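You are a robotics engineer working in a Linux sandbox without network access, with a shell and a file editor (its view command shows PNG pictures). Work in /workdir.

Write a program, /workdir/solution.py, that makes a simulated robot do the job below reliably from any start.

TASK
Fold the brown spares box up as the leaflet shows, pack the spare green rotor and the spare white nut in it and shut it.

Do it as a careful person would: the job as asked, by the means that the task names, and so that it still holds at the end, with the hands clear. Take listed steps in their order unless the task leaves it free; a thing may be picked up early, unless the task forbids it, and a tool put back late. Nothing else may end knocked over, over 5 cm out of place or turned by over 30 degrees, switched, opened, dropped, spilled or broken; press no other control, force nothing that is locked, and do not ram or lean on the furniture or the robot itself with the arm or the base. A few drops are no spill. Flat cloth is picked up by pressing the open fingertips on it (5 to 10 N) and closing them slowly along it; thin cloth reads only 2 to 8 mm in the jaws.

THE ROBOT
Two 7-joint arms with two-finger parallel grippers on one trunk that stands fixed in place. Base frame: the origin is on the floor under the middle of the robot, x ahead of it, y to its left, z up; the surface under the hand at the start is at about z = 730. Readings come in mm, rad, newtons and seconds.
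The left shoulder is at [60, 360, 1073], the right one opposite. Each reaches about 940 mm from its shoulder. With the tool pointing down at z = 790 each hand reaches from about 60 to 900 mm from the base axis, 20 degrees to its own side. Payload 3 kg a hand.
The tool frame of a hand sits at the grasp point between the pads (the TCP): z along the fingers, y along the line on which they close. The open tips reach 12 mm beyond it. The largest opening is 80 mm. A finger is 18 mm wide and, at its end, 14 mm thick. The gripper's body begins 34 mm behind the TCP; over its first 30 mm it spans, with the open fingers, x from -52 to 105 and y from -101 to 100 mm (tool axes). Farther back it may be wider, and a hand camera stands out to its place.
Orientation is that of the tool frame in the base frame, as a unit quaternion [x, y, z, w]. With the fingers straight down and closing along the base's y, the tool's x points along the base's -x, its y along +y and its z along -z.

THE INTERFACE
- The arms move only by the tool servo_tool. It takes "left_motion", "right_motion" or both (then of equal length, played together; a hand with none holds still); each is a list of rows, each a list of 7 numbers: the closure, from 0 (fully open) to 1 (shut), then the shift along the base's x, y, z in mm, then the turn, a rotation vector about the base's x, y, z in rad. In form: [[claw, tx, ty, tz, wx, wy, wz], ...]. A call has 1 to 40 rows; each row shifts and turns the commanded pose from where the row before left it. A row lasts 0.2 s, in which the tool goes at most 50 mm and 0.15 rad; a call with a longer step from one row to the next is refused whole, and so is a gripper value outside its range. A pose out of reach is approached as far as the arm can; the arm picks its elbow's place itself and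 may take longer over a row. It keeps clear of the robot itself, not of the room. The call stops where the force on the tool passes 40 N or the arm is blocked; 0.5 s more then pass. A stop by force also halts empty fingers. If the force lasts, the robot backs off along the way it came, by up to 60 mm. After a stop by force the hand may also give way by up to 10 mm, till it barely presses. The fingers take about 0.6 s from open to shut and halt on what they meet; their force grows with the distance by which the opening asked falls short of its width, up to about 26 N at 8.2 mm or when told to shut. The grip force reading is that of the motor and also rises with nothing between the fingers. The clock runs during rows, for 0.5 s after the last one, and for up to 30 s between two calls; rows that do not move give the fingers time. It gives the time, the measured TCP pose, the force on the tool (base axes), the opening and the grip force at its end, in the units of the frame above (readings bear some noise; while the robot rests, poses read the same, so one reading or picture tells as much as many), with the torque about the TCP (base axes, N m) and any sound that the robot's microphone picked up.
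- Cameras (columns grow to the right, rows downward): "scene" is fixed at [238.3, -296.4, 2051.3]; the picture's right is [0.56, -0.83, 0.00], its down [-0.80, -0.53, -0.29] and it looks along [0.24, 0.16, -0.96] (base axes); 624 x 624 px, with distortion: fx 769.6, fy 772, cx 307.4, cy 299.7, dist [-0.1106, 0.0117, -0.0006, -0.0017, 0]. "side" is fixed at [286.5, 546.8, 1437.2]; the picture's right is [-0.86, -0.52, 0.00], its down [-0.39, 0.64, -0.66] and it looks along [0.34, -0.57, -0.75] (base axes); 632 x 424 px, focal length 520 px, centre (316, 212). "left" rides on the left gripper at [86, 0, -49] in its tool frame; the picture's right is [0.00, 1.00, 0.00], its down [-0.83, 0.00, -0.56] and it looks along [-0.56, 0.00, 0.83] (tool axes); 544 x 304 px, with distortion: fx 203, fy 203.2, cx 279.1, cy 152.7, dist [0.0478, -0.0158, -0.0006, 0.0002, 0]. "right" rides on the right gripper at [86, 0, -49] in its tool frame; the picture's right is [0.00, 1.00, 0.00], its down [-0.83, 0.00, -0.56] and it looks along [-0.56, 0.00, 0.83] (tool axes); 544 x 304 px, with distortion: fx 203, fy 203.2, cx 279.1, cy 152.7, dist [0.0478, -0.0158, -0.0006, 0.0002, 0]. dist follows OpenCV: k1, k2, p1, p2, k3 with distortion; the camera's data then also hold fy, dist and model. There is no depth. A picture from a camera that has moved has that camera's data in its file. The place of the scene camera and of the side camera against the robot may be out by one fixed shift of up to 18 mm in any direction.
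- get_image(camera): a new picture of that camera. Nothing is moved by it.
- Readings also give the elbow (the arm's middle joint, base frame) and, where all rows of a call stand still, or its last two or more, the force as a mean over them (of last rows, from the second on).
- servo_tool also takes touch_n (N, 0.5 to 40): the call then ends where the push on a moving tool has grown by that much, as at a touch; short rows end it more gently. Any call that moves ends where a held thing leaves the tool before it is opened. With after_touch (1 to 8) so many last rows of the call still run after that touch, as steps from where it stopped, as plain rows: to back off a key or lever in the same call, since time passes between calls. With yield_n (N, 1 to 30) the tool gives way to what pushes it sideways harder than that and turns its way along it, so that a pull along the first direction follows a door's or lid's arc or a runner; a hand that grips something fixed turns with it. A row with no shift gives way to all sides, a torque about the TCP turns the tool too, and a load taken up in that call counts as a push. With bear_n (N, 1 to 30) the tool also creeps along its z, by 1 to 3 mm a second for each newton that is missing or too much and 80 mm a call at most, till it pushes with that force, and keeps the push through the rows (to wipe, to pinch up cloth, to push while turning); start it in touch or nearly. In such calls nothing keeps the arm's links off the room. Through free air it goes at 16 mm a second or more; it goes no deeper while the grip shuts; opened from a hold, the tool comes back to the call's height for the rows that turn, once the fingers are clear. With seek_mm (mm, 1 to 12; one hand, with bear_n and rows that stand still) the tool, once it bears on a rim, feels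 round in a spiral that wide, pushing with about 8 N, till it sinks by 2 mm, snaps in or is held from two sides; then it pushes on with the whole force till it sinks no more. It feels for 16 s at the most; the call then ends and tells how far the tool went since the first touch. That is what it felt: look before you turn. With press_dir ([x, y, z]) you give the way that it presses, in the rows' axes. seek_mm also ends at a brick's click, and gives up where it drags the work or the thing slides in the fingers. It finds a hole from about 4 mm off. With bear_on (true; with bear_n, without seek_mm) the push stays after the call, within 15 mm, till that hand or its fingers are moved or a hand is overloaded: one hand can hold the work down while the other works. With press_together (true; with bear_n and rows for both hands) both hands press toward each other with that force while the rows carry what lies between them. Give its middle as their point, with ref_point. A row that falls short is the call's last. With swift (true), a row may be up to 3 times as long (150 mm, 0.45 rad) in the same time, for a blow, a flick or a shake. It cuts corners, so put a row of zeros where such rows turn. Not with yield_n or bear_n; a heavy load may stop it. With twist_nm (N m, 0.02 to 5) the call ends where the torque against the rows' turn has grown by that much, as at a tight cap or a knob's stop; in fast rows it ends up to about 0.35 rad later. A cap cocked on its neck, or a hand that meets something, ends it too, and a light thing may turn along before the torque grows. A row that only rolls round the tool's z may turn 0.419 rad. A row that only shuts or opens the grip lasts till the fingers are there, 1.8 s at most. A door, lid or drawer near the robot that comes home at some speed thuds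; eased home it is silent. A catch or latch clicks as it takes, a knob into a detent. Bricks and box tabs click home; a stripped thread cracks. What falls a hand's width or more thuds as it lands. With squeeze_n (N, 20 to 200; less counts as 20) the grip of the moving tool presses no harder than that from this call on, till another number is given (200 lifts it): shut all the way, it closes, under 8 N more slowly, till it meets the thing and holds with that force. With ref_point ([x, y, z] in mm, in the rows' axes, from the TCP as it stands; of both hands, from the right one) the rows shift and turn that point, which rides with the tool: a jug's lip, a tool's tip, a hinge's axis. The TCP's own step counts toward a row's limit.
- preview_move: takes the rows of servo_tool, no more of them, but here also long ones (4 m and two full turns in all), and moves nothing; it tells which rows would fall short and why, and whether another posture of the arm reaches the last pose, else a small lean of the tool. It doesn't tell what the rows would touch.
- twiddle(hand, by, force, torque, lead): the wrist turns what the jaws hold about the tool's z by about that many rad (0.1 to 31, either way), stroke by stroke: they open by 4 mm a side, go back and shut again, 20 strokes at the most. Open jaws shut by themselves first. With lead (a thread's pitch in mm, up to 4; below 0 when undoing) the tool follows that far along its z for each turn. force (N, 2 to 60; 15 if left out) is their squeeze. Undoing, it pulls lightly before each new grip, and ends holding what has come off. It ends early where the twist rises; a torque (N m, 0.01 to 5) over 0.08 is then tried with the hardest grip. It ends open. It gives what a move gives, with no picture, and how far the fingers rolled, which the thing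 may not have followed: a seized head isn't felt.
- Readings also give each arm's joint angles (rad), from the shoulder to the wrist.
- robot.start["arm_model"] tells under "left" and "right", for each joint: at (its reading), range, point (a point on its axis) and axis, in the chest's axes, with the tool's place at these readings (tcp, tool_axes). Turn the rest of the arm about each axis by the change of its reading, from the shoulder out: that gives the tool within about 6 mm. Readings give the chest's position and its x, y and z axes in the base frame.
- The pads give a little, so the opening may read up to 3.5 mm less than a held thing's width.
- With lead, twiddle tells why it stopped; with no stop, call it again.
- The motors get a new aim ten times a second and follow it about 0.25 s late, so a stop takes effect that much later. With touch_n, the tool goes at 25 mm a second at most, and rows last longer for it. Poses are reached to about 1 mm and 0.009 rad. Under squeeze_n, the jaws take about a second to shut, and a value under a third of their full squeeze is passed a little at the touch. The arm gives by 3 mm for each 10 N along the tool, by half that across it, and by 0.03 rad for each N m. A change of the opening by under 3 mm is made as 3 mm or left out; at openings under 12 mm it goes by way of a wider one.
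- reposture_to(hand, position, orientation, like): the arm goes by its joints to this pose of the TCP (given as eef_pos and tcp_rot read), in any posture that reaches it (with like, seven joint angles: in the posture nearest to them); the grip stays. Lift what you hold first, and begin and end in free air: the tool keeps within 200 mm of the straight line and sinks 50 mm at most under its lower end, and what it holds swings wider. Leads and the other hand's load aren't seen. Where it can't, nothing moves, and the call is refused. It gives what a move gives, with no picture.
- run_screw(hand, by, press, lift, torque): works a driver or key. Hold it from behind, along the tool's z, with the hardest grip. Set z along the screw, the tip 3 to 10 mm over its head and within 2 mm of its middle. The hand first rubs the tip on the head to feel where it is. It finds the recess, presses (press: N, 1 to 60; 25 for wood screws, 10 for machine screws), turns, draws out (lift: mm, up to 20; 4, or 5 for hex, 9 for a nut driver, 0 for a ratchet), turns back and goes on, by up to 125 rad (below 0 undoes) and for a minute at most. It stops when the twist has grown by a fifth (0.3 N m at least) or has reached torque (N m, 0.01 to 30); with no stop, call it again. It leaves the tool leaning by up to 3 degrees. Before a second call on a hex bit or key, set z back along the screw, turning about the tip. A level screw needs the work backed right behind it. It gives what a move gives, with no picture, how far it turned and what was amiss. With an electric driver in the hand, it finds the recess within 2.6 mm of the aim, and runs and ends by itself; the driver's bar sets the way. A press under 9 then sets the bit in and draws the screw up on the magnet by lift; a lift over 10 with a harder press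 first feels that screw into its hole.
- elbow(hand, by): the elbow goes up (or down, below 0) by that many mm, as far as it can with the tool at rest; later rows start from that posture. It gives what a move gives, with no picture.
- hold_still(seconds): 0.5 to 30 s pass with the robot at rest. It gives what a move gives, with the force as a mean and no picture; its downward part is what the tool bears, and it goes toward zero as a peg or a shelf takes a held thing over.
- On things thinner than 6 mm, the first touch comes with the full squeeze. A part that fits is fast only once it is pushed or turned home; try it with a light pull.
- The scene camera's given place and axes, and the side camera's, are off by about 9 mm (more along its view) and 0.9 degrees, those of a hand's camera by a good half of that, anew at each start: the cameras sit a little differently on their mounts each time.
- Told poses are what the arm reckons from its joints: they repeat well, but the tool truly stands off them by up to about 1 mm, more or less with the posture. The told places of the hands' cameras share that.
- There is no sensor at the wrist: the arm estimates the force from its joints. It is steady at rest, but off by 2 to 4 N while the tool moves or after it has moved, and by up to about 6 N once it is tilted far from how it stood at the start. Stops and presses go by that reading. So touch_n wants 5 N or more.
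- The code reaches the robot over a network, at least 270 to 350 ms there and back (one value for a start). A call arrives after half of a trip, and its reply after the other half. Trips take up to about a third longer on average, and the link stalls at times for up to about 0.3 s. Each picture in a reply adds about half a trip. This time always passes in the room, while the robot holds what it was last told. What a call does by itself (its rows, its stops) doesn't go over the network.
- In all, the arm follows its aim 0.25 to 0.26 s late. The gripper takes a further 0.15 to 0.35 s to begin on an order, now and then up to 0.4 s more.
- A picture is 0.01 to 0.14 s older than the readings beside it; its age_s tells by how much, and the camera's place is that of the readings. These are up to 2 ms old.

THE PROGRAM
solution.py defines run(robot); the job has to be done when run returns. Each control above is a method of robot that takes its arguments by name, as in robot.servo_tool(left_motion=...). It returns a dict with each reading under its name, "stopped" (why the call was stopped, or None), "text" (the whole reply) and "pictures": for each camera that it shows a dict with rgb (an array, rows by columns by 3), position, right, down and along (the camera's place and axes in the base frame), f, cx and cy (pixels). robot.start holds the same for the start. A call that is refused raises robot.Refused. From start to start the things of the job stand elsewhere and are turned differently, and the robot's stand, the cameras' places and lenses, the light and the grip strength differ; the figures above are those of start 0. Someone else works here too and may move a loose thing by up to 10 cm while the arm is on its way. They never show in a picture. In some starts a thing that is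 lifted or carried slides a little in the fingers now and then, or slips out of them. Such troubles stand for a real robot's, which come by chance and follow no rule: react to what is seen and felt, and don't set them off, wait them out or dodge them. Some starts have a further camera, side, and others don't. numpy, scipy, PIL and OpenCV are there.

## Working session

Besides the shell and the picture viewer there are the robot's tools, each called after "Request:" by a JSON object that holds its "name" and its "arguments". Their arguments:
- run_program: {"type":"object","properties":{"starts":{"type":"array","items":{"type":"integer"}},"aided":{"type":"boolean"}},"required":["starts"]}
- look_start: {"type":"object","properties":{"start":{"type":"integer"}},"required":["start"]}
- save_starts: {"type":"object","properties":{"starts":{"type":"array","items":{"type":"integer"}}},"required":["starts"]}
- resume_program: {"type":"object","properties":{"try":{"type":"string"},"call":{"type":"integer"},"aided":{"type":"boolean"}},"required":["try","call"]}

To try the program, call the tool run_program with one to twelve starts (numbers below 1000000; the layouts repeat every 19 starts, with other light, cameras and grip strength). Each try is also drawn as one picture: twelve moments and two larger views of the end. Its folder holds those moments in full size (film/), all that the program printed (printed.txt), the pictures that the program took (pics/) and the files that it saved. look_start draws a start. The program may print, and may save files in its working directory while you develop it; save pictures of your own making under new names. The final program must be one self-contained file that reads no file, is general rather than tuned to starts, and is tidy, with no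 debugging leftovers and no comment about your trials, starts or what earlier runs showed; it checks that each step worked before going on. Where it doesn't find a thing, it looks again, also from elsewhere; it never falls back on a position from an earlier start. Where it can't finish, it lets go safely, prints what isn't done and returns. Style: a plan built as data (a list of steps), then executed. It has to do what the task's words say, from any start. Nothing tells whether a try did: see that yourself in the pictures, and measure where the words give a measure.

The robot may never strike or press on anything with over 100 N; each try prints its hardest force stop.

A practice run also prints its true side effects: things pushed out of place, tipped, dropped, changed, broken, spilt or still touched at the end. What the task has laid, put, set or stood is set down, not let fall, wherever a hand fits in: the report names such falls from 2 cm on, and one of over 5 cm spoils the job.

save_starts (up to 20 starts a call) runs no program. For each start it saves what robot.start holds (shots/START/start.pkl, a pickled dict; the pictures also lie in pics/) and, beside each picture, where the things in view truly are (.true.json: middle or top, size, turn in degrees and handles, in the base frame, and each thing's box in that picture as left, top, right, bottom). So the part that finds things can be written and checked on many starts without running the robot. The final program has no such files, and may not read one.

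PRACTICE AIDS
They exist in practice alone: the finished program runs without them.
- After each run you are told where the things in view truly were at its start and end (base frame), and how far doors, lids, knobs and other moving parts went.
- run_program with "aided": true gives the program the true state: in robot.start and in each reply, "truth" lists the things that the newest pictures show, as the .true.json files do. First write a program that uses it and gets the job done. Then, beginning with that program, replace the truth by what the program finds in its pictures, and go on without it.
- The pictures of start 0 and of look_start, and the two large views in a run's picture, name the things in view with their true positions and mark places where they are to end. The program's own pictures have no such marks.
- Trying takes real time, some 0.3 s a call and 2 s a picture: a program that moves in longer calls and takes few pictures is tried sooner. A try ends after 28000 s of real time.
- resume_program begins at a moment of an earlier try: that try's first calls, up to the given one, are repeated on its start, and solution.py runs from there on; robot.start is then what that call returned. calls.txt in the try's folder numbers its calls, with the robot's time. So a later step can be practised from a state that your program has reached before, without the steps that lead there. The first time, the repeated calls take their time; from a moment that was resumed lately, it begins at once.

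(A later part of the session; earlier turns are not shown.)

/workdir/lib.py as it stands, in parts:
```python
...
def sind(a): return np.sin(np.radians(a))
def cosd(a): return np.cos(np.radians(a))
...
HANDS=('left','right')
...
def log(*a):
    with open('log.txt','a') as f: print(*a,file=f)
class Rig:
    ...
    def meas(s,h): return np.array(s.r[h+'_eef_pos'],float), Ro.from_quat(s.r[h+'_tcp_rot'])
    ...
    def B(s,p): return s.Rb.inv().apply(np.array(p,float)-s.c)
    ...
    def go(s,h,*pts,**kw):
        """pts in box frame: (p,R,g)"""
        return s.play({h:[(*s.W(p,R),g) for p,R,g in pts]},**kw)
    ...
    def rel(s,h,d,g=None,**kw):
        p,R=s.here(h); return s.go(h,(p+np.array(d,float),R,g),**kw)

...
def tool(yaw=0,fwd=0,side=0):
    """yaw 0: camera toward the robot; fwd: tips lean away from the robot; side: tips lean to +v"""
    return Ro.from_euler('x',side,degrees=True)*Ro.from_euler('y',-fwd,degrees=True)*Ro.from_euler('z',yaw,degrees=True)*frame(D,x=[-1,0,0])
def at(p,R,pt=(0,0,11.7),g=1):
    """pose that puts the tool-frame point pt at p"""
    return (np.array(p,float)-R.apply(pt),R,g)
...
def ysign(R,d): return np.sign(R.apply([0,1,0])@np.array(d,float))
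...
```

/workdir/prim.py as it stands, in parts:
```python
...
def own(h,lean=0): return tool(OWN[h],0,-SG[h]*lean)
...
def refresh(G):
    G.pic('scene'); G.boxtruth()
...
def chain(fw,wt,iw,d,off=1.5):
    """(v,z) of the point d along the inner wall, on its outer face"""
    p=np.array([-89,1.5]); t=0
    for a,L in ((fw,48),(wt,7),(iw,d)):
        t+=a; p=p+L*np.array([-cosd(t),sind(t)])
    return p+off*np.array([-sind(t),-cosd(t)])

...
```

View /workdir/start0/pics/000_scene.png

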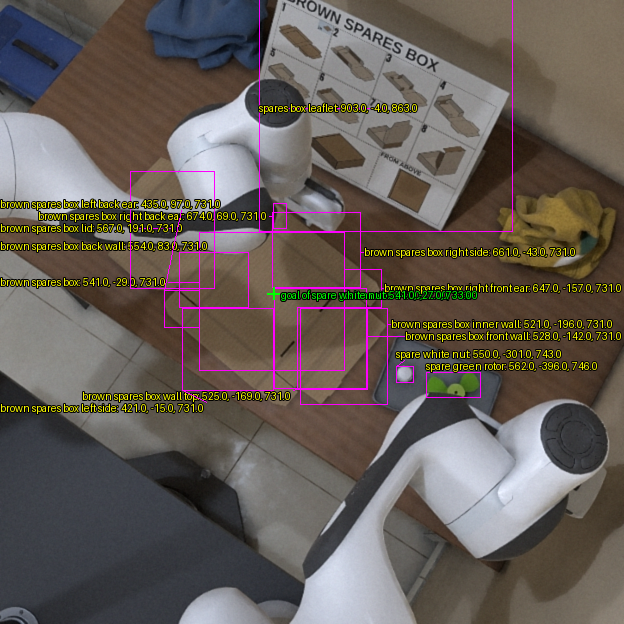

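View /workdir/my/leafs.png

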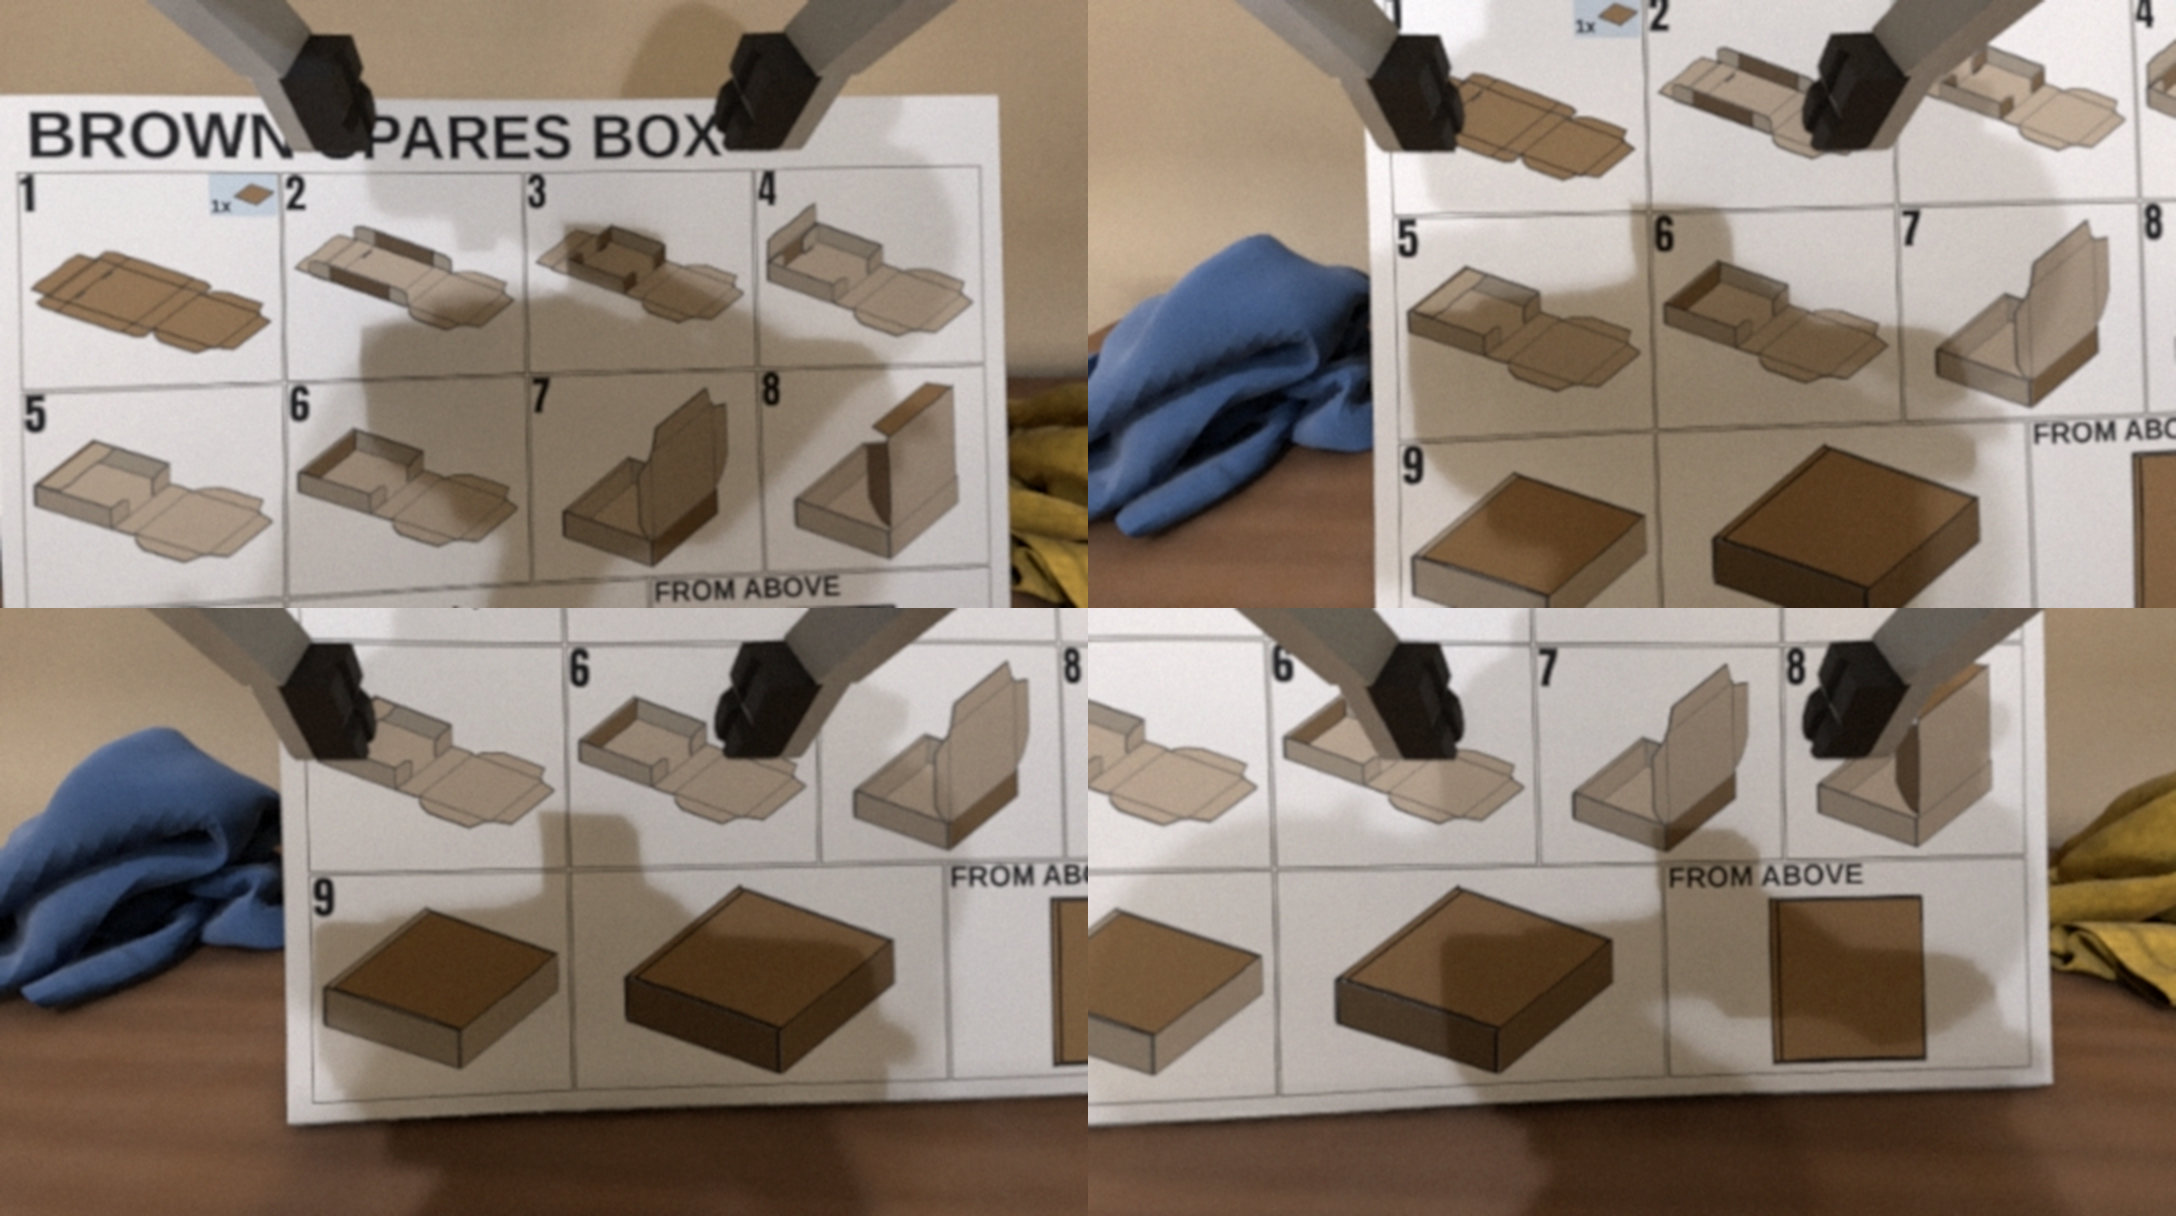

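```bash
cd /workdir; for i in 37 38 39 40 41 43 44; do echo == $i; cut -c1-200 runs/0${i}_start0/log.txt; done
```

```text
== 37
[206] hold  L -17,116,14 e 4,-2,12 F -3,-2,28 | LS=74 RS=72 LF=93 RF=90 LB=96 RB=96 box=0,0,1 y-2 
[214] press zc3.3 e-0.2  R 0,-202,13 e 0,-4,0 F -2,-11,-2 |  box=0,0,1 y-2 
  edge 99.3
[217] arc  R 0,-185,67 e 0,-1,0 F -1,-7,-3 | FW=22 WT=11 IW=10 box=0,0,1 y-2 
[219] off  R -1,-212,14 e -1,-1,0 F 0,-1,0 | FW=4 WT=-1 IW=-0 box=0,0,1 y-2 
[223] a0  R -1,-222,31 e -1,-2,-1 F 1,-5,-3 w43.1 f0 | FW=11 WT=2 IW=2 box=0,1,1 y-2 
[225] a  R -1,-185,81 e -1,-2,1 F -3,-6,0 w42.9 f0 | FW=31 WT=24 IW=14 box=0,1,1 y-2 
[228] b  R -1,-127,98 e -1,-1,1 F -1,-2,1 w43.5 f0 | FW=60 WT=48 IW=12 box=0,1,1 y-2 
[230] c  R -1,-96,93 e -1,-1,1 F -2,-1,0 w43.9 f0 | RF=94 FW=83 IW=10 box=0,1,1 y-2 
== 38
[204] hold  L 0,124,14 e 3,-1,11 F -2,2,25 | RS=72 LF=93 RF=90 LB=96 RB=96 box=0,0,1 y-2 
[212] press zc3.4 e-0.0  R 0,-202,13 e 0,-4,0 F -1,-12,-1 |  box=0,0,1 y-2 
  edge 99.4
[215] arc  R 0,-185,67 e 0,-2,0 F -2,-5,-3 | FW=20 WT=13 IW=12 box=0,0,2 y-2 t1 
[217] off  R -1,-211,14 e -1,0,0 F 0,0,-2 | FW=4 WT=0 IW=1 box=0,0,1 y-2 
[221] a0  R -1,-222,32 e -1,-2,0 F 3,-3,-3 w43.3 f0 | FW=11 WT=3 IW=2 box=0,0,2 y-2 
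[223] a  R -1,-186,82 e -1,-2,2 F -2,-5,0 w43.1 f0 | FW=35 WT=19 IW=14 box=0,0,1 y-2 
[226] b  R -1,-127,98 e -1,-1,2 F -1,-2,0 w43.9 f0 | FW=63 WT=42 IW=12 box=0,0,1 y-2 
[228] c  R -1,-96,93 e -1,-1,2 F -2,-1,1 w44.1 f0 | LS=74 LF=95 RF=96 FW=85 WT=43 IW=11 box=0,0,1 y-2 
[229] d  R -1,-86,84 e -1,1,3 F 0,1,4 w44.3 f0 | LS=75 RS=74 LF=106 RF=107 FW=90 WT=51 IW=12 box=0,0,1 y-2 
[230] e  R -1,-81,76 e -1,1,4 F -3,1,5 w44.5 f1 | LS=78 RS=77 LF=113 RF=115 WT=60 IW=13 box=0,0,1 y-2 
[231] f  R -1,-78,67 e -1,3,5 F -1,4,8 w44.8 f2 | LS=84 RS=83 LF=120 RF=122 FW=92 WT=69 box=0,0,1 y-2 
[233] g  R -1,-76,66 e -1,-1,10 F -7,-11,22 w42.4 f0 | LF=121 RF=124 IW=15 box=0,0,1 y-2 
[234] h  R 0,-76,66 e 0,-1,18 F -2,-3,1 w43.7 f0 stopped in row 2 (right hand): the force on the tool passed its limit at 46 N (the readings are from after the | RF=122 WT=68 box=1,1,1 y-2 
[236] i  R 1,-72,67 e 1,2,25 F -3,-2,6 w37.4 f0 stopped in row 7 (right hand): the force on the tool passed its limit at 46 N (the readings are from after the | LF=119 RF=120 WT=67 IW=16 box=1,2,1 y-2
[239] j  R 1,-69,64 e 1,8,31 F -1,1,1 w29.8 f1 stopped in row 8 (right hand): the force on the tool passed its limit at 50 N (the readings are from after the | LS=86 RS=86 LF=117 RF=117 WT=75 IW=14 bo
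[241] k  R 2,-70,65 e 2,11,37 F -2,0,3 w22.0 f0 stopped in row 8 (right hand): the force on the tool passed its limit at 53 N (the readings are from after the | LF=111 RF=111 FW=89 WT=78 box=2,2,1 y-2
== 39
[202] 81,63  L 0,81,30 e 0,0,1 F -1,-1,2 | LS=74 RS=72 LF=93 RF=90 LB=96 RB=96 box=0,0,2 y-2  L:body-RB-0 L:body-LB0
[203] 81,60  L 0,81,26 e 0,0,0 F -1,-1,1 |  box=0,0,2 y-2  L:body-RB-4 L:body-LB-3
[204] 82,58  L -1,82,24 e -1,0,0 F 0,-1,0 |  box=0,0,2 y-2  L:body-RB-6 L:body-LB-5
[206] 92,56  L 0,92,22 e 0,0,0 F 0,-1,0 |  box=0,0,2 y-2  L:body-RB-8 L:body-LB-7
[207] 102,53  L 0,101,19 e 0,-1,1 F -1,-2,0 | LB=93 box=0,0,2 y-2  L:body-RB-4 L:body-LB-6
[208] 110,50  L 0,110,16 e 0,0,0 F -1,0,0 |  box=0,0,2 y-2  L:body-LB1
[210] 116,47  L 0,115,15 e 0,-1,2 F -2,-4,4 |  box=0,2,1 y-2  L:body-RB1 L:body-LB2
[211] 122,45  L 0,120,15 e 0,-2,4 F -1,-6,7 |  box=0,6,1 y-2  L:body-RB2 L:body-LB2
[212] 126,44  L 1,124,15 e 1,-2,5 F -2,-6,10 |  box=1,9,1 y-2  L:body-LB2
[213] 126,38  L 1,124,14 e 1,-2,11 F -9,-5,26 |  box=1,9,1 y-2  L:body-LB1
== 40
[204] hold  L 0,124,14 e 3,-1,11 F -2,2,25 | RS=72 LF=93 RF=90 LB=96 RB=96 box=0,0,1 y-2 
[213] press zc3.4 e0.4  R 0,-202,13 e 0,-4,1 F 2,-10,-3 |  box=0,0,1 y-2 
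  edge 44.4
[215] arc  R 0,-191,42 e 0,-6,1 F -1,-16,4 | WT=17 IW=20 box=0,1,1 y-2 
[217] off  R -1,-211,14 e -1,0,1 F 0,-1,-2 | WT=3 IW=6 box=0,1,1 y-2 
[221] a0  R 0,-213,37 e 0,-3,0 F 0,-12,-2 w38.2 f0 | FW=3 WT=14 IW=18 box=0,1,1 y-2 
[224] a1  R 0,-186,54 e 0,-2,1 F -1,-5,0 w39.1 f0 | FW=-0 WT=22 IW=57 box=0,1,1 y-2 
[225] a2  R 0,-174,54 e 0,-1,1 F 1,-4,1 w39.3 f0 | IW=74 box=0,1,1 y-2 
[226] a3  R 0,-187,58 e 0,0,0 F -2,1,-3 w39.7 f0 | FW=5 WT=16 IW=58 box=0,1,2 y-2 
[229] b  R 0,-135,90 e 0,-1,0 F -1,-3,-2 w39.3 f0 | FW=17 WT=20 IW=100 BW=8 box=0,1,14 y-2 t8 
[231] c  R 0,-104,88 e 0,0,0 F 2,0,-2 w40.1 f0 | FW=2 WT=7 IW=50 BW=-0 box=0,0,1 y-2 
[232] d  R 0,-92,84 e 0,1,0 F 0,1,-2 w40.1 f0 |  box=0,0,1 y-2 
[234] e  R 0,-87,76 e 0,0,0 F -1,0,-3 w40.1 f0 | LS=74 box=0,0,1 y-2 
[235] f  R -1,-84,67 e -1,1,0 F 0,-1,-2 w40.1 f0 |  box=0,0,1 y-2 
[236] g  R -1,-84,59 e -1,0,1 F 0,1,0 w40.1 f0 |  box=0,0,1 y-2 
[238] h  R 0,-85,50 e 0,0,0 F -1,1,-2 w40.1 f0 |  box=0,0,1 y-2 
[239] i  R 0,-79,42 e 0,1,1 F -1,-1,-3 w34.0 f0 |  box=0,0,1 y-2 
[241] j  R 0,-80,34 e 0,1,0 F -2,0,-2 w26.0 f0 |  box=0,0,1 y-2 
[242] k  R -1,-81,28 e -1,1,0 F -3,1,-3 w18.1 f0 |  box=0,0,1 y-2 
== 41
[206] hold  L -17,122,14 e 4,-2,12 F -1,-1,29 | LS=74 LF=93 RF=90 LB=96 RB=96 box=0,0,1 y-2 
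[214] press zc3.1 e-0.2  R 19,-202,13 e -1,-4,0 F -3,-11,-2 |  box=0,0,1 y-2 
  edge 43.9
[216] arc  R 20,-190,47 e 0,-4,1 F -2,-14,0 | FW=3 WT=20 IW=16 box=0,1,1 y-1 
[219] off  R 19,-211,15 e -1,0,1 F -2,1,-1 | FW=0 WT=5 IW=2 box=0,1,1 y-1 
[223] a0  R 20,-214,36 e 0,-4,0 F -1,-10,-1 w38.0 f0 | FW=2 WT=16 IW=12 box=0,1,1 y-1 
[225] a1  R 20,-185,55 e 0,-1,2 F 1,-4,1 w39.1 f0 | FW=0 WT=58 IW=17 box=0,1,1 y-1 
[227] a2  R 20,-164,54 e 0,0,2 F -1,-3,2 w39.5 f0 | WT=87 IW=15 box=0,1,1 y-1 
[229] a3  R 19,-183,60 e -1,1,0 F 0,0,-4 w39.7 f0 | FW=6 WT=63 IW=9 box=0,1,2 y-1 
[230] b0  R 19,-151,84 e -1,0,0 F 0,-4,-4 w39.3 f0 | FW=18 WT=81 IW=11 BW=4 box=0,1,8 y-1 t4 
[232] b  R 20,-131,87 e 0,1,2 F -1,2,-3 w40.1 f0 | FW=10 WT=44 IW=5 BW=-0 box=0,1,1 y-1 
[234] c  R 19,-103,80 e -1,1,0 F 0,0,-5 w40.1 f0 | RS=72 box=0,1,1 y-1 
[235] d  R 19,-93,77 e -1,1,1 F -1,-1,-3 w40.1 f0 |  box=0,1,1 y-1 
[236] e  R 19,-88,68 e -1,1,1 F 0,0,-1 w40.1 f0 |  box=0,1,1 y-1 
[237] f  R 20,-87,63 e 0,0,1 F 0,0,-3 w40.1 f0 |  box=0,1,1 y-1 
[239] g  R 19,-86,55 e -1,0,1 F 0,0,-3 w40.1 f0 |  box=0,1,1 y-1 
[240] h  R 19,-87,47 e -1,0,1 F -1,1,-3 w40.1 f0 |  box=0,1,1 y-1 
[242] i  R 20,-81,41 e 0,0,1 F 1,0,-2 w34.0 f0 |  box=0,1,1 y-1 
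== 43
[100] hold  L -18,119,14 e 3,-2,12 F -3,-1,29 | LS=74 RS=73 RF=-2 LB=-7 RB=-2 box=0,0,1 y-2 
[106] LF a  R -55,-99,48 e 0,0,0 F 0,0,-2 | LS=89 LF=87 box=0,0,1 y-2 
[108] LF  R -51,-81,48 e 1,0,0 F 0,0,-2 | LS=85 LF=114 box=0,0,1 y-2 
[110] free  R -60,-135,101 e 0,0,0 F 2,-2,-2 | LS=74 LF=58 box=0,0,1 y-2 
[116] RF a  R 56,-99,48 e 1,0,0 F 1,-3,-5 | RS=89 RF=87 box=0,0,1 y-2 
[117] RF  R 53,-81,48 e 1,0,0 F -2,-1,-3 | RS=84 RF=113 box=0,0,1 y-2 
[120] free  R 61,-135,102 e 1,0,0 F -1,-1,-2 | RS=73 RF=57 box=0,0,1 y-2 
[132] press zc3.5 e-0.0  R 51,-205,14 e 1,-4,2 F -5,-12,5 | RF=61 box=1,0,1 y-1  R:body-RF-4
  edge 101.9
[135] arc  R 51,-187,66 e 1,-1,0 F 1,-5,-3 | RF=57 FW=19 WT=13 IW=12 box=1,1,1 y-1 
[138] off  R 51,-214,13 e 1,0,0 F -2,0,-2 | FW=2 WT=-1 IW=-1 box=1,1,1 y-1  R:body-RF-5
[141] a0  R 51,-225,31 e 1,-3,-1 F -2,-5,-2 w42.6 f0 | FW=9 WT=2 IW=2 box=1,1,1 y-1 
[144] a  R 50,-185,83 e 0,-1,0 F -3,-5,-2 w42.9 f0 | FW=22 WT=38 IW=15 box=1,1,1 y-1 
[146] b0  R 50,-144,96 e 0,-1,-1 F -4,-4,-1 w43.1 f0 | LS=67 LF=63 RF=62 FW=41 WT=56 IW=13 box=1,1,1 y-1 
[147] b  R 50,-126,99 e 0,0,0 F -3,-3,-1 w43.1 f0 | LS=65 RS=64 LF=72 RF=72 FW=54 WT=58 IW=11 box=1,1,1 y-1 
[148] c0  R 50,-108,97 e 0,0,0 F 1,-2,-2 w43.3 f0 | LF=83 RF=83 FW=65 WT=58 box=1,1,1 y-1 
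[149] c  R 50,-96,94 e 0,0,0 F -1,-4,0 w43.3 f0 | LF=92 RF=92 FW=74 box=1,1,1 y-1 
[151] d  R 50,-88,88 e 0,1,3 F -4,-2,5 w43.5 f0 | LS=67 RS=67 LF=101 RF=102 FW=78 WT=62 box=1,1,1 y-1 
[152] e  R 50,-82,80 e 0,3,4 F -7,0,8 w44.1 f1 | LS=72 RS=72 LF=110 RF=110 FW=81 WT=67 IW=13 box=1,1,1 y-1 
[153] f  R 51,-77,70 e 1,5,7 F -4,6,12 w44.8 f3 | LS=79 RS=79 LF=120 RF=120 FW=83 WT=75 box=1,1,1 y-1 
[155] g  R 50,-74,61 e 0,3,5 F -3,3,8 w44.1 f1 | LS=90 RS=91 LF=121 RF=124 FW=85 WT=86 box=1,1,1 y-1 
[156] h  R 50,-74,59 e 0,3,11 F -7,1,21 w43.9 f1 | LS=92 RS=92 LF=122 RF=125 WT=87 IW=12 box=1,1,1 y-1 
[158] i  R 52,-71,61 e 2,4,19 F 0,0,-1 w50.7 f0 stopped in row 3 (right hand): the force on the tool passed its limit at 46 N (the readings are from after the | LS=90 RS=90 LF=112 RF=116 FW=90 WT=86 I
[161] j  R 50,-77,34 e 0,0,0 F 0,2,2 w30.2 f1 | LF=90 RF=90 FW=89 WT=97 IW=47 box=2,-1,1 y-2  R:fing-FW-1 R:fing-WT-1
[162] k  R 50,-80,28 e 0,1,0 F 0,3,1 w23.0 f3 | IW=61 box=2,-1,1 y-2  R:fing-FW-1 R:fing-WT-1
== 44
[206] hold  L -17,105,14 e 3,-2,13 F -3,-2,31 | LS=74 RS=72 RF=90 LB=96 RB=96 box=0,0,1 y-2  L:cam-LB-3
[213] press zc3.2 e0.0  R 52,-205,13 e 0,-4,0 F 1,-11,-3 |  box=0,0,1 y-1  L:cam-LB-1
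  edge 46.7
[215] arc  R 53,-200,24 e 1,-16,-17 F 0,-1,-1 stopped in row 5 (left hand): the force on the tool passed its limit at 40 N (the readings are from after the  | IW=1 box=0,7,2 y-1  L:cam-LB-5
[217] off  R 53,-214,13 e 1,0,0 F -1,-3,-2 |  box=0,7,1 y-1  L:cam-LB-5
[221] a0  R 53,-207,36 e 1,0,1 F 1,-1,-4 w42.2 f0 |  box=0,7,1 y-1  L:cam-LB-5
[223] a1  R 52,-197,49 e 0,-1,1 F 0,-1,-2 w42.2 f0 | LF=93 box=0,7,1 y-1  L:cam-LB-5
[225] a2  R 52,-178,72 e 0,0,1 F -2,1,-3 w42.2 f0 |  box=0,7,1 y-1  L:cam-LB-5
[226] b0  R 52,-150,89 e 0,-1,1 F 0,1,-3 w42.2 f0 |  box=0,7,2 y-1  L:cam-LB-5
[228] b  R 52,-117,92 e 0,0,0 F -2,0,-2 w42.2 f0 |  box=0,7,2 y-1  L:cam-LB-5
[229] c  R 53,-104,90 e 1,-1,1 F -2,0,-3 w42.2 f0 |  box=0,7,1 y-1  L:cam-LB-6
[231] d  R 52,-91,85 e 0,0,0 F 2,0,-2 w42.2 f0 |  box=0,7,1 y-1  L:cam-LB-5
[232] e  R 52,-86,76 e 0,0,0 F 1,2,-2 w42.2 f0 |  box=0,7,2 y-1  L:cam-LB-5
[233] f  R 52,-83,66 e 0,0,0 F -1,0,-4 w42.2 f0 |  box=0,7,2 y-1  L:cam-LB-5
[235] g  R 52,-82,57 e 0,0,0 F -1,-1,-2 w42.2 f0 |  box=0,7,1 y-1  L:cam-LB-5
[236] h  R 52,-84,49 e 0,0,0 F -1,0,0 w42.2 f0 |  box=0,7,1 y-1  L:cam-LB-5
[238] i  R 53,-79,40 e 1,0,1 F -1,0,-2 w36.3 f0 |  box=0,7,2 y-1  L:cam-LB-5
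[239] j  R 52,-81,34 e 0,0,1 F -1,0,-3 w28.1 f0 |  box=0,7,1 y-1  L:cam-LB-5
[241] k  R 52,-83,28 e 0,0,1 F -1,-1,-2 w21.3 f0 |  box=0,7,2 y-1  L:cam-LB-5
[243] pinch  R 53,-85,27 e 1,0,2 F -2,2,-2 w2.9 f26 |  box=2,0,2 y-2  L:cam-LB-1 R:fing-RF-1 R:body-RF2
[246] free  R 52,-86,103 e 0,-1,1 F -3,0,-3 w39.9 f0 |  box=2,0,2 y-2  L:cam-LB-1
```

```bash
cd /workdir; cat runs/043_start0/solution.py 2>/dev/null | head -30; ls runs/043_start0; my/C 120 043; sed -n 44,60p runs/043_start0/calls.txt | cut -c1-100
```

```text
import sys; sys.path.insert(0,'/workdir')
from prim import *
def run(robot):
    G=Rig(robot); refresh(G)
    G.go('left',at([0,110,120],tool()),**Q)
    hold(G,'left',-17,120,tool(),depth=12); G.boxtruth()
    ear2(G,'right',-1,-1,'LF')
    ear2(G,'right',1,-1,'RF')
    R=tool(180); h='right'; U=50
    G.go(h,at([0,-200,100],own(h)),at([U,-200,100],R),**Q)
    edge,z=heel(G,h,(U,-89),(0,-1),105,R,path=[(-5.5,0),(-5.5,6),(-5.5,13),(-6.5,26),(-12,42),(-19,54)])
    ys=ysign(R,[0,1,0]); W=44
    def P(v,z,w=W,lean=0): return at([U,v,z],tool(180,0,lean),(0,ys*(w/2+14),11.7),1-w/80)
    def N(v,z,w,lean=0): return at([U,v,z],tool(180,0,lean),(0,ys*w/2,11.7),1-w/80)
    def E(fw,wt,iw,low=5,pre=2,lean=0):
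        if fw+wt+iw<90: c=chain(fw,wt,iw,49.5)-[0,low]
        else: c=chain(fw,wt,iw,49.5-low)
        return P(*(c+pre*np.array([cosd(fw),-sind(fw)])),lean=lean)
    G.go(h,P(-200,3),P(-200,3),P(-200,3),P(-200,3),P(-189,2),P(-188,10),P(-186,20),step=6,tag='a0')
    G.go(h,E(15,12,10),E(21,19,14),E(28,32,14),step=10,tag='a')
    G.go(h,E(35,44,14),E(48,46,14),step=10,tag='b0')
    G.go(h,E(60,46,14),step=10,tag='b')
    G.go(h,E(72,46,14),step=10,tag='c0')
    G.go(h,E(80,46,14),step=10,tag='c')
    G.go(h,E(80,58,14),step=6,tag='d')
    G.go(h,E(80,70,14),step=6,tag='e')
    G.go(h,E(80,84,14),step=6,tag='f')
    G.go(h,N(-55,44,W),step=4,tag='g')
    G.go(h,N(-55,37,W),step=4,tag='h')
    G.go(h,N(-56,30,38),step=3,tag='i')
calls.txt
data.pkl
film
film.png
log.txt
pics
printed.txt
solution.py
57 119.7 s servo_tool
44 88.9 s servo_tool
45 92.5 s servo_tool
46 92.8 s get_image
47 96.7 s servo_tool
48 98.3 s servo_tool
49 100.2 s servo_tool
50 103.0 s servo_tool
51 106.1 s servo_tool
52 107.5 s servo_tool
53 110.0 s servo_tool
54 112.7 s servo_tool
55 115.7 s servo_tool
56 117.2 s servo_tool
57 119.7 s servo_tool
58 123.9 s servo_tool
59 125.3 s servo_tool
60 126.8 s servo_tool
```

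```bash
cd /workdir; cat >> prim.py <<'EOF'

def restore(G):
    """after a resume: take the commanded poses from the earlier try's record"""
    import glob
    t=G.r['t']; best=None
    for f in sorted(glob.glob('/workdir/runs/*/data.pkl'),reverse=True):
        with open(f,'rb') as fh:
            while True:
                try: r,c,tag=pickle.load(fh)
                except EOFError: break
                if abs(r['t']-t)<1.0 and all(np.linalg.norm(np.array(r[h+'_eef_pos'])-G.r[h+'_eef_pos'])<0.6 for h in HANDS): best=c; break
        if best: break
    if best:
        for h in HANDS: G.cmd[h]=(best[h][0],Ro.from_quat(best[h][1]))
    else: log('no record')
EOF
cat > solution.py <<'EOF'
import sys; sys.path.insert(0,'/workdir')
from prim import *
def run(robot):
    G=Rig(robot); restore(G); refresh(G); G.both=True
    R=tool(180); h='right'; U=-8; LI=47
    G.rel('left',[0,0,2],tag='lighter')
    G.go(h,at([0,-200,100],own(h)),at([U,-200,100],R),**Q)
    H=np.array([U,-144.]); o=np.array([0,-1,0.]); L=LI; pt=(0,14*ysign(R,-o),11.7)
    def P(s,z): return at(np.r_[H,z]+o*s,R,pt,1)
    G.go(h,P(L-22,70),P(L-22,8),**Q)
    G.go(h,P(L-22,0.5),step=3,**Q)
    zc=G.B(G.meas(h)[0])[2]-11.7; gap=0.7
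    G.go(h,P(L-22,9),P(L+5,9),P(L+5,zc-3+gap+1.5),step=10,**Q)
    z=zc-3+gap+1.5
    for j in range(3):
        e=G.B(G.meas(h)[0])[2]-11.7-(zc-3+gap)
        if abs(e)<0.25: break
        z-=e; G.go(h,P(L+5,z),step=4,**Q)
    r=G.go(h,P(L-1,z),P(L-7,z+0.5),step=3,tag=f'press zc{zc:.1f} e{e:.1f}')
    edge=(G.B(G.meas(h)[0])-P(0,0)[0])@o; log(f'  edge {edge:.1f}')
    for seg in ([(5.5,0),(6,5),(8,10)],[(11,15)],[(14.5,20)],[(18,25.5)],[(21.5,30.5)],[(25,35)],[(30,39)],[(36,42.5)],[(43,45)]):
        G.go(h,*[P(edge-a,z+b) for a,b in seg],step=5,tag=f'{seg[-1]}')
    G.go(h,P(edge-25,z+42),P(edge,z+45),step=10,tag='off')
EOF
```

```text
(no output)
```

Request:
{"name": "resume_program", "arguments": {"try": "043_start0", "call": 57, "aided": true}}

```text
start 0: the program ran to its end; ended at 147 s after 18 calls; force stops 0; side effects: spares box is still touched; spares box lid is still touched; picture: runs/045_start0/film.png
truly, at the start (base frame, mm): brown spares box middle [541.0, -29.0, 731.0], turned -7.0 degrees; spare green rotor middle [562.0, -396.0, 746.0], turned -139.0 degrees; brown spares box inside top [541.0, -27.0, 733.0], turned -7.0 degrees; spare white nut middle [550.0, -301.0, 743.0], turned -169.0 degrees; brown spares box right side middle [661.0, -43.0, 731.0], turned to 0.0 degrees (shut 90.0, open 0.0); brown spares box right back ear middle [674.0, 69.0, 731.0], turned to 0.0 degrees (shut 90.0, open 0.0); brown spares box back wall middle [554.0, 83.0, 731.0], turned to -0.0 degrees (shut 90.0, open 0.0); brown spares box right front ear middle [647.0, -157.0, 731.0], turned to -0.0 degrees (shut 90.0, open 0.0); brown spares box front wall middle [528.0, -142.0, 731.0], turned to -0.0 degrees (shut 90.0, open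 0.0); brown spares box wall top middle [525.0, -169.0, 731.0], turned to -0.0 degrees (shut 90.0, open 0.0); brown spares box left side middle [421.0, -15.0, 731.0], turned to 0.0 degrees (shut 90.0, open 0.0); brown spares box right lid wing middle [677.0, 181.0, 731.0], turned to 0.0 degrees (shut 90.0, open 0.0); spares box leaflet middle [903.0, -4.0, 863.0], turned -87.0 degrees; brown spares box lid middle [567.0, 191.0, 731.0], turned to 0.0 degrees (shut 90.0, open 0.0); brown spares box inner wall middle [521.0, -196.0, 731.0], turned to 0.0 degrees (shut 90.0, open 0.0); brown spares box left back ear middle [435.0, 97.0, 731.0], turned to 0.0 degrees (shut 90.0, open 0.0)
truly, at the end (base frame, mm): brown spares box middle [477.0, 23.0, 731.0], turned -2.0 degrees; spare green rotor middle [562.0, -396.0, 746.0], turned -139.0 degrees; brown spares box inside top [477.0, 24.0, 733.0], turned -2.0 degrees; spare white nut middle [550.0, -301.0, 743.0], turned -169.0 degrees; brown spares box back wall middle [480.0, 136.0, 731.0], turned to -0.0 degrees (shut 90.0, open 0.0); brown spares box inner wall middle [473.0, -140.0, 745.0], turned to 31.9 degrees (shut 90.0, open 0.0); brown spares box wall top middle [473.0, -118.0, 732.0], turned to 2.9 degrees (shut 90.0, open 0.0); brown spares box left back ear middle [374.0, 138.0, 754.0], turned to -7.1 degrees (shut 90.0, open 0.0); brown spares box lid middle [483.0, 244.0, 731.0], turned to 0.0 degrees (shut 90.0, open 0.0); brown spares box front wall middle [474.0, -90.0, 731.0], turned to -0.0 degrees (shut 90.0, open 0.0); brown spares box right back ear middle [585.0, 133.0, 754.0], turned to -2.4 degrees (shut 90.0, open 0.0); brown spares box left front ear middle [395.0, -77.0, 761.0], turned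 to 57.4 degrees (shut 90.0, open 0.0); brown spares box right front ear middle [554.0, -81.0, 762.0], turned to 57.0 degrees (shut 90.0, open 0.0); brown spares box left lid wing middle [372.0, 250.0, 732.0], turned to 0.1 degrees (shut 90.0, open 0.0); brown spares box left side middle [374.0, 26.0, 755.0], turned to 74.3 degrees (shut 90.0, open 0.0); brown spares box right lid wing middle [594.0, 244.0, 732.0], turned to 0.1 degrees (shut 90.0, open 0.0)
truly, parts that move: brown spares box right side turns from 90 (shut) to 0 (open) degrees: 0 at the start, 0 to 88.9 on the way, 72.8 at the end; brown spares box right back ear turns from 90 (shut) to 0 (open) degrees: 0 at the start, -2.4 to 0 on the way, -2.4 at the end; brown spares box back wall turns from 90 (shut) to 0 (open) degrees: -0 at the start, -0 to -0 on the way, -0 at the end; brown spares box right front ear turns from 90 (shut) to 0 (open) degrees: -0 at the start, -2.5 to 113 on the way, 57 at the end; brown spares box front wall turns from 90 (shut) to 0 (open) degrees: -0 at the start, -0 to 3 on the way, -0 at the end; brown spares box wall top turns from 90 (shut) to 0 (open) degrees: -0 at the start, -0 to 15.3 on the way, 2.9 at the end; brown spares box left side turns from 90 (shut) to 0 (open) degrees: 0 at the start, 0 to 89 on the way, 74.3 at the end; brown spares box right lid wing turns from 90 (shut) to 0 (open) degrees: 0 at the start, 0 to 0.1 on the way, 0.1 at the end
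```

```bash
cd /workdir; my/L
```

```text
/workdir/runs/045_start0
[121] lighter  L -18,119,14 e 3,-2,10 F -3,-1,26 R 60,-135,102 e 0,0,0 F -1,-1,-3 | LS=74 RS=73 LF=58 RF=57 LB=-7 RB=-2 box=0,0,1 y-2 
[133] press zc3.2 e0.2  L -17,120,14 e 3,-2,10 F -2,0,26 R -8,-202,12 e 0,-4,-1 F -2,-11,-1 |  box=1,0,1 y-2 
  edge 44.0
[135] (8, 10)  L -17,121,15 e 3,-1,10 F -2,2,26 R -8,-200,22 e 0,-5,0 F 0,-13,-2 | FW=3 WT=3 IW=3 box=1,2,1 y-2 
[136] (11, 15)  L -17,121,15 e 3,0,10 F -2,3,27 R -8,-198,27 e 0,-7,-1 F 1,-18,-2 | WT=6 IW=5 box=1,2,1 y-2 
[137] (14.5, 20)  L -17,122,15 e 3,0,10 F -2,5,28 R -7,-194,34 e 1,-7,1 F -3,-17,2 | FW=-0 WT=13 IW=13 box=1,3,1 y-2 
[138] (18, 25.5)  L -17,122,15 e 3,0,10 F -2,5,27 R -8,-191,40 e 0,-7,1 F 1,-16,3 | WT=15 IW=19 box=1,3,1 y-2 
[140] (21.5, 30.5)  L -17,122,15 e 3,0,10 F -2,5,27 R -8,-186,46 e 0,-6,2 F 0,-15,5 | IW=28 box=1,3,1 y-2 
[141] (25, 35)  L -17,122,15 e 3,0,10 F -2,5,27 R -7,-181,50 e 1,-4,2 F -3,-12,6 | IW=37 box=1,3,1 y-2 
[142] (30, 39)  L -17,122,15 e 3,0,10 F -2,5,27 R -7,-176,54 e 1,-4,2 F -2,-10,7 | IW=46 box=1,3,1 y-2 
[143] (36, 42.5)  L -17,122,15 e 3,0,10 F -2,5,27 R -8,-168,58 e 0,-2,2 F 0,-8,5 | WT=14 IW=57 box=1,3,1 y-2 
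[145] (43, 45)  L -17,122,15 e 3,0,10 F -2,5,27 R -8,-160,60 e 0,-1,2 F -3,-6,3 | IW=68 box=1,3,1 y-2 
[146] off  L -17,122,15 e 3,0,10 F -3,5,28 R -8,-202,58 e 0,0,0 F -1,1,-4 | WT=3 IW=32 box=1,3,1 y-2 
```

```bash
cd /workdir; tail -2 runs/045_start0/calls.txt
cat > solution.py <<'EOF'
import sys; sys.path.insert(0,'/workdir')
from prim import *
def run(robot):
    G=Rig(robot); restore(G); refresh(G)
    R=tool(180); h='right'; U=50
    ys=ysign(R,[0,1,0]); W=36
    def P(v,z,w=W,lean=0): return at([U,v,z],tool(180,0,lean),(0,ys*(w/2+14),11.7),1-w/80)
    def N(v,z,w,lean=0): return at([U,v,z],tool(180,0,lean),(0,ys*w/2,11.7),1-w/80)
    def E(fw,wt,iw,low=5,pre=1.5):
        t=fw+wt+iw
        if t<85: c=chain(fw,wt,iw,47)-[0,low]
        else: c=chain(fw,wt,iw,47-low)
        return P(*(c+pre*np.array([sind(t),cosd(t)])))
    G.go(h,P(-200,50),P(-200,40),P(-200,30),P(-195,22),**Q)
    G.go(h,E(0,5,32),E(0,8,45),E(0,12,58),E(0,14,70),step=8,tag='a0')
    G.go(h,E(5,14,82),step=8,tag='a1')
    G.go(h,E(20,14,84),step=10,tag='b0')
    G.go(h,E(30,14,84),E(40,14,84),step=10,tag='b1')
    G.go(h,E(50,14,84),E(60,14,82),step=10,tag='b2')
    G.go(h,E(72,14,80),step=10,tag='c')
    G.go(h,E(84,14,80),step=6,tag='d')
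    G.go(h,N(-65,50,32),step=4,tag='e')
    G.go(h,N(-65,43,28),step=4,tag='f')
    G.go(h,N(-66,35,25),step=4,tag='g')
    G.go(h,N(-70,28,20.5),step=3,tag='h')
    G.go(h,N(-73,20,17),step=3,tag='i')
    G.go(h,N(-74,11,17),step=3,tag='j')
    G.go(h,*[at([U,-85,11],R)]*5,squeeze_n=200,tag='pinch')
    G.go(h,*[at([U,-85,11],R,g=0.7)]*5,at([U,-85,90],R,g=0.7),tag='free')
EOF
```

```text
74 144.7 s servo_tool
75 146.5 s servo_tool
```

Request:
{"name": "resume_program", "arguments": {"try": "045_start0", "call": 75, "aided": true}}

```text
start 0: the program ran to its end; ended at 174 s after 17 calls; force stops 6, the hardest at 60 N; side effects: spares box inner is still touched; spares box lid is still touched; picture: runs/046_start0/film.png
truly, at the start (base frame, mm): brown spares box middle [541.0, -29.0, 731.0], turned -7.0 degrees; spare green rotor middle [562.0, -396.0, 746.0], turned -139.0 degrees; brown spares box inside top [541.0, -27.0, 733.0], turned -7.0 degrees; spare white nut middle [550.0, -301.0, 743.0], turned -169.0 degrees; brown spares box right side middle [661.0, -43.0, 731.0], turned to 0.0 degrees (shut 90.0, open 0.0); brown spares box right back ear middle [674.0, 69.0, 731.0], turned to 0.0 degrees (shut 90.0, open 0.0); brown spares box back wall middle [554.0, 83.0, 731.0], turned to -0.0 degrees (shut 90.0, open 0.0); brown spares box right front ear middle [647.0, -157.0, 731.0], turned to -0.0 degrees (shut 90.0, open 0.0); brown spares box front wall middle [528.0, -142.0, 731.0], turned to -0.0 degrees (shut 90.0, open 0.0); brown spares box wall top middle [525.0, -169.0, 731.0], turned to -0.0 degrees (shut 90.0, open 0.0); brown spares box left side middle [421.0, -15.0, 731.0], turned to 0.0 degrees (shut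 90.0, open 0.0); brown spares box right lid wing middle [677.0, 181.0, 731.0], turned to 0.0 degrees (shut 90.0, open 0.0); spares box leaflet middle [903.0, -4.0, 863.0], turned -87.0 degrees; brown spares box lid middle [567.0, 191.0, 731.0], turned to 0.0 degrees (shut 90.0, open 0.0); brown spares box inner wall middle [521.0, -196.0, 731.0], turned to 0.0 degrees (shut 90.0, open 0.0); brown spares box left back ear middle [435.0, 97.0, 731.0], turned to 0.0 degrees (shut 90.0, open 0.0)
truly, at the end (base frame, mm): brown spares box middle [483.0, 46.0, 731.0], turned 0.0 degrees; spare green rotor middle [562.0, -396.0, 746.0], turned -139.0 degrees; brown spares box inside top [483.0, 47.0, 733.0], turned 0.0 degrees; spare white nut middle [550.0, -301.0, 743.0], turned -169.0 degrees; brown spares box back wall middle [482.0, 159.0, 731.0], turned to -0.0 degrees (shut 90.0, open 0.0); brown spares box right front ear middle [556.0, -40.0, 761.0], turned to 89.3 degrees (shut 90.0, open 0.0); brown spares box wall top middle [483.0, -44.0, 783.0], turned to 9.6 degrees (shut 90.0, open 0.0); brown spares box inner wall middle [483.0, -20.0, 789.0], turned to 75.7 degrees (shut 90.0, open 0.0); brown spares box front wall middle [483.0, -44.0, 756.0], turned to 88.9 degrees (shut 90.0, open 0.0); brown spares box left back ear middle [377.0, 158.0, 754.0], turned to -7.1 degrees (shut 90.0, open 0.0); brown spares box right side middle [584.0, 46.0, 755.0], turned to 77.8 degrees (shut 90.0, open 0.0); brown spares box right back ear middle [585.0, 159.0, 755.0], turned to -2.4 degrees (shut 90.0, open 0.0); brown spares box lid middle [482.0, 267.0, 731.0], turned to 0.0 degrees (shut 90.0, open 0.0); brown spares box left side middle [381.0, 45.0, 755.0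], turned to 77.8 degrees (shut 90.0, open 0.0); brown spares box left lid wing middle [371.0, 270.0, 732.0], turned to 0.1 degrees (shut 90.0, open 0.0); brown spares box right lid wing middle [592.0, 271.0, 732.0], turned to 0.1 degrees (shut 90.0, open 0.0)
truly, parts that move: brown spares box right side turns from 90 (shut) to 0 (open) degrees: 0 at the start, 0 to 79.8 on the way, 77.8 at the end; brown spares box right back ear turns from 90 (shut) to 0 (open) degrees: 0 at the start, -2.4 to 0 on the way, -2.4 at the end; brown spares box back wall turns from 90 (shut) to 0 (open) degrees: -0 at the start, -0 to 0.2 on the way, -0 at the end; brown spares box right front ear turns from 90 (shut) to 0 (open) degrees: -0 at the start, -0 to 128.2 on the way, 89.3 at the end; brown spares box front wall turns from 90 (shut) to 0 (open) degrees: -0 at the start, -0 to 92.4 on the way, 88.9 at the end; brown spares box wall top turns from 90 (shut) to 0 (open) degrees: -0 at the start, -0 to 15.3 on the way, 9.6 at the end; brown spares box left side turns from 90 (shut) to 0 (open) degrees: 0 at the start, 0 to 79.8 on the way, 77.8 at the end; brown spares box right lid wing turns from 90 (shut) to 0 (open) degrees: 0 at the start, 0 to 0.1 on the way, 0.1 at the end
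```

```bash
cd /workdir; my/L
```

```text
/workdir/runs/046_start0
[151] a0  R 51,-183,58 e 1,-2,1 F 0,-6,-2 w35.3 f0 | LS=74 LF=57 RF=57 LB=-7 RB=-2 WT=13 IW=70 box=0,0,1 y-2 
[152] a1  R 51,-169,61 e 1,-2,1 F -2,-3,-2 w35.5 f0 | FW=4 IW=83 box=0,0,1 y-2 
[154] b0  R 50,-154,71 e 0,-2,0 F 0,-4,-2 w35.3 f0 | FW=17 IW=86 box=0,0,2 y-2 
[155] b1  R 50,-132,78 e 0,-1,0 F -1,-5,-3 w35.5 f0 | LS=73 RS=72 LF=66 RF=66 FW=37 box=0,0,1 y-2 
[157] b2  R 50,-110,79 e 0,-2,0 F -2,-2,0 w35.3 f0 | LS=71 RS=71 LF=83 RF=84 FW=56 box=0,0,1 y-2 
[158] c  R 50,-97,77 e 0,-1,1 F 0,-3,-1 w35.5 f0 | LF=98 RF=98 FW=69 IW=84 box=0,0,1 y-2 
[160] d  R 50,-83,71 e 0,0,2 F -2,0,2 w35.7 f0 | LS=74 RS=74 LF=116 RF=117 FW=82 WT=12 IW=83 box=0,0,1 y-2 
[161] e  R 50,-78,69 e 0,3,7 F -5,3,11 w32.1 f1 | LS=77 RS=77 LF=121 RF=122 FW=85 box=0,0,1 y-2 
[163] f  R 50,-75,66 e 0,4,12 F -5,7,21 w31.2 f7 | LS=80 RS=80 LF=127 RF=128 FW=89 box=0,0,1 y-2 
[164] g  R 52,-72,67 e 2,7,20 F 2,-1,1 w31.9 f0 stopped in row 3 (right hand): the force on the tool passed its limit at 40 N (the readings are from after the | LF=104 RF=108 FW=92 IW=82 box=1,3,1 y-1 
[167] h  R 53,-73,69 e 3,7,29 F -1,-4,5 w29.4 f2 stopped in row 8 (right hand): the force on the tool passed its limit at 47 N (the readings are from after the | LS=78 RS=78 LF=98 RF=98 WT=11 IW=78 box=2,6,1 y-1 
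[169] i  R 55,-71,70 e 5,11,39 F 2,2,3 w17.5 f1 stopped in row 7 (right hand): the force on the tool passed its limit at 44 N (the readings are from after the | LF=89 RF=89 FW=87 WT=10 IW=81 box=3,9,1 y-1 
[171] j  R 55,-70,71 e 5,12,48 F -2,-1,2 w17.5 f0 stopped in row 8 (right hand): the force on the tool passed its limit at 46 N (the readings are from after the |  box=3,9,1 y-1 
[173] pinch  R 57,-72,70 e 7,13,47 F -1,-7,7 w8.4 f0 stopped in row 2 (right hand): the force on the tool passed its limit at 60 N (the readings are from after the | LF=92 RF=92 FW=91 IW=76 box=5,15,1 y0  L:cam-LS2
[174] free  R 58,-72,70 e 8,13,-32 F 0,-1,2 w19.2 f0 stopped in row 2 (right hand): the force on the tool passed its limit at 45 N (the readings are from after the | LF=89 RF=89 FW=89 box=5,23,2 y0  L:cam-LS2
```

```bash
cd /workdir; my/C 155 043; my/C 153 043; my/C 149 043; sed -n 30,40p runs/043_start0/solution.py
cat > solution.py <<'EOF'
import sys; sys.path.insert(0,'/workdir')
from prim import *
def run(robot):
    G=Rig(robot); restore(G); refresh(G)
    R=tool(180); h='right'; U=50
    ys=ysign(R,[0,1,0]); W=44
    def N(v,z,w=W,lean=0): return at([U,v,z],tool(180,0,lean),(0,ys*w/2,11.7),1-w/80)
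    G.go(h,N(-55,47),step=4,tag='up3')
    G.go(h,N(-55,49),step=4,tag='up5')
    G.go(h,N(-43,49),step=4,tag='slide')
    for k in range(3):
        G.go(h,N(-44,44),step=4,tag='p44')
        G.go(h,N(-45,39),step=4,tag='p39')
        G.go(h,N(-46,34),step=4,tag='p34')
        if abs(G.r['right_force'][2])<12: break
        G.go(h,N(-45,42),step=4,tag='e42')
        G.go(h,N(-44,46),step=4,tag='e46')
EOF
```

```text
76 154.8 s servo_tool
75 153.3 s servo_tool
72 149.4 s servo_tool
    G.go(h,N(-56,30,38),step=3,tag='i')
    G.go(h,N(-62,22,30),step=3,tag='j')
    G.go(h,N(-70,16,22),step=3,tag='k')
```

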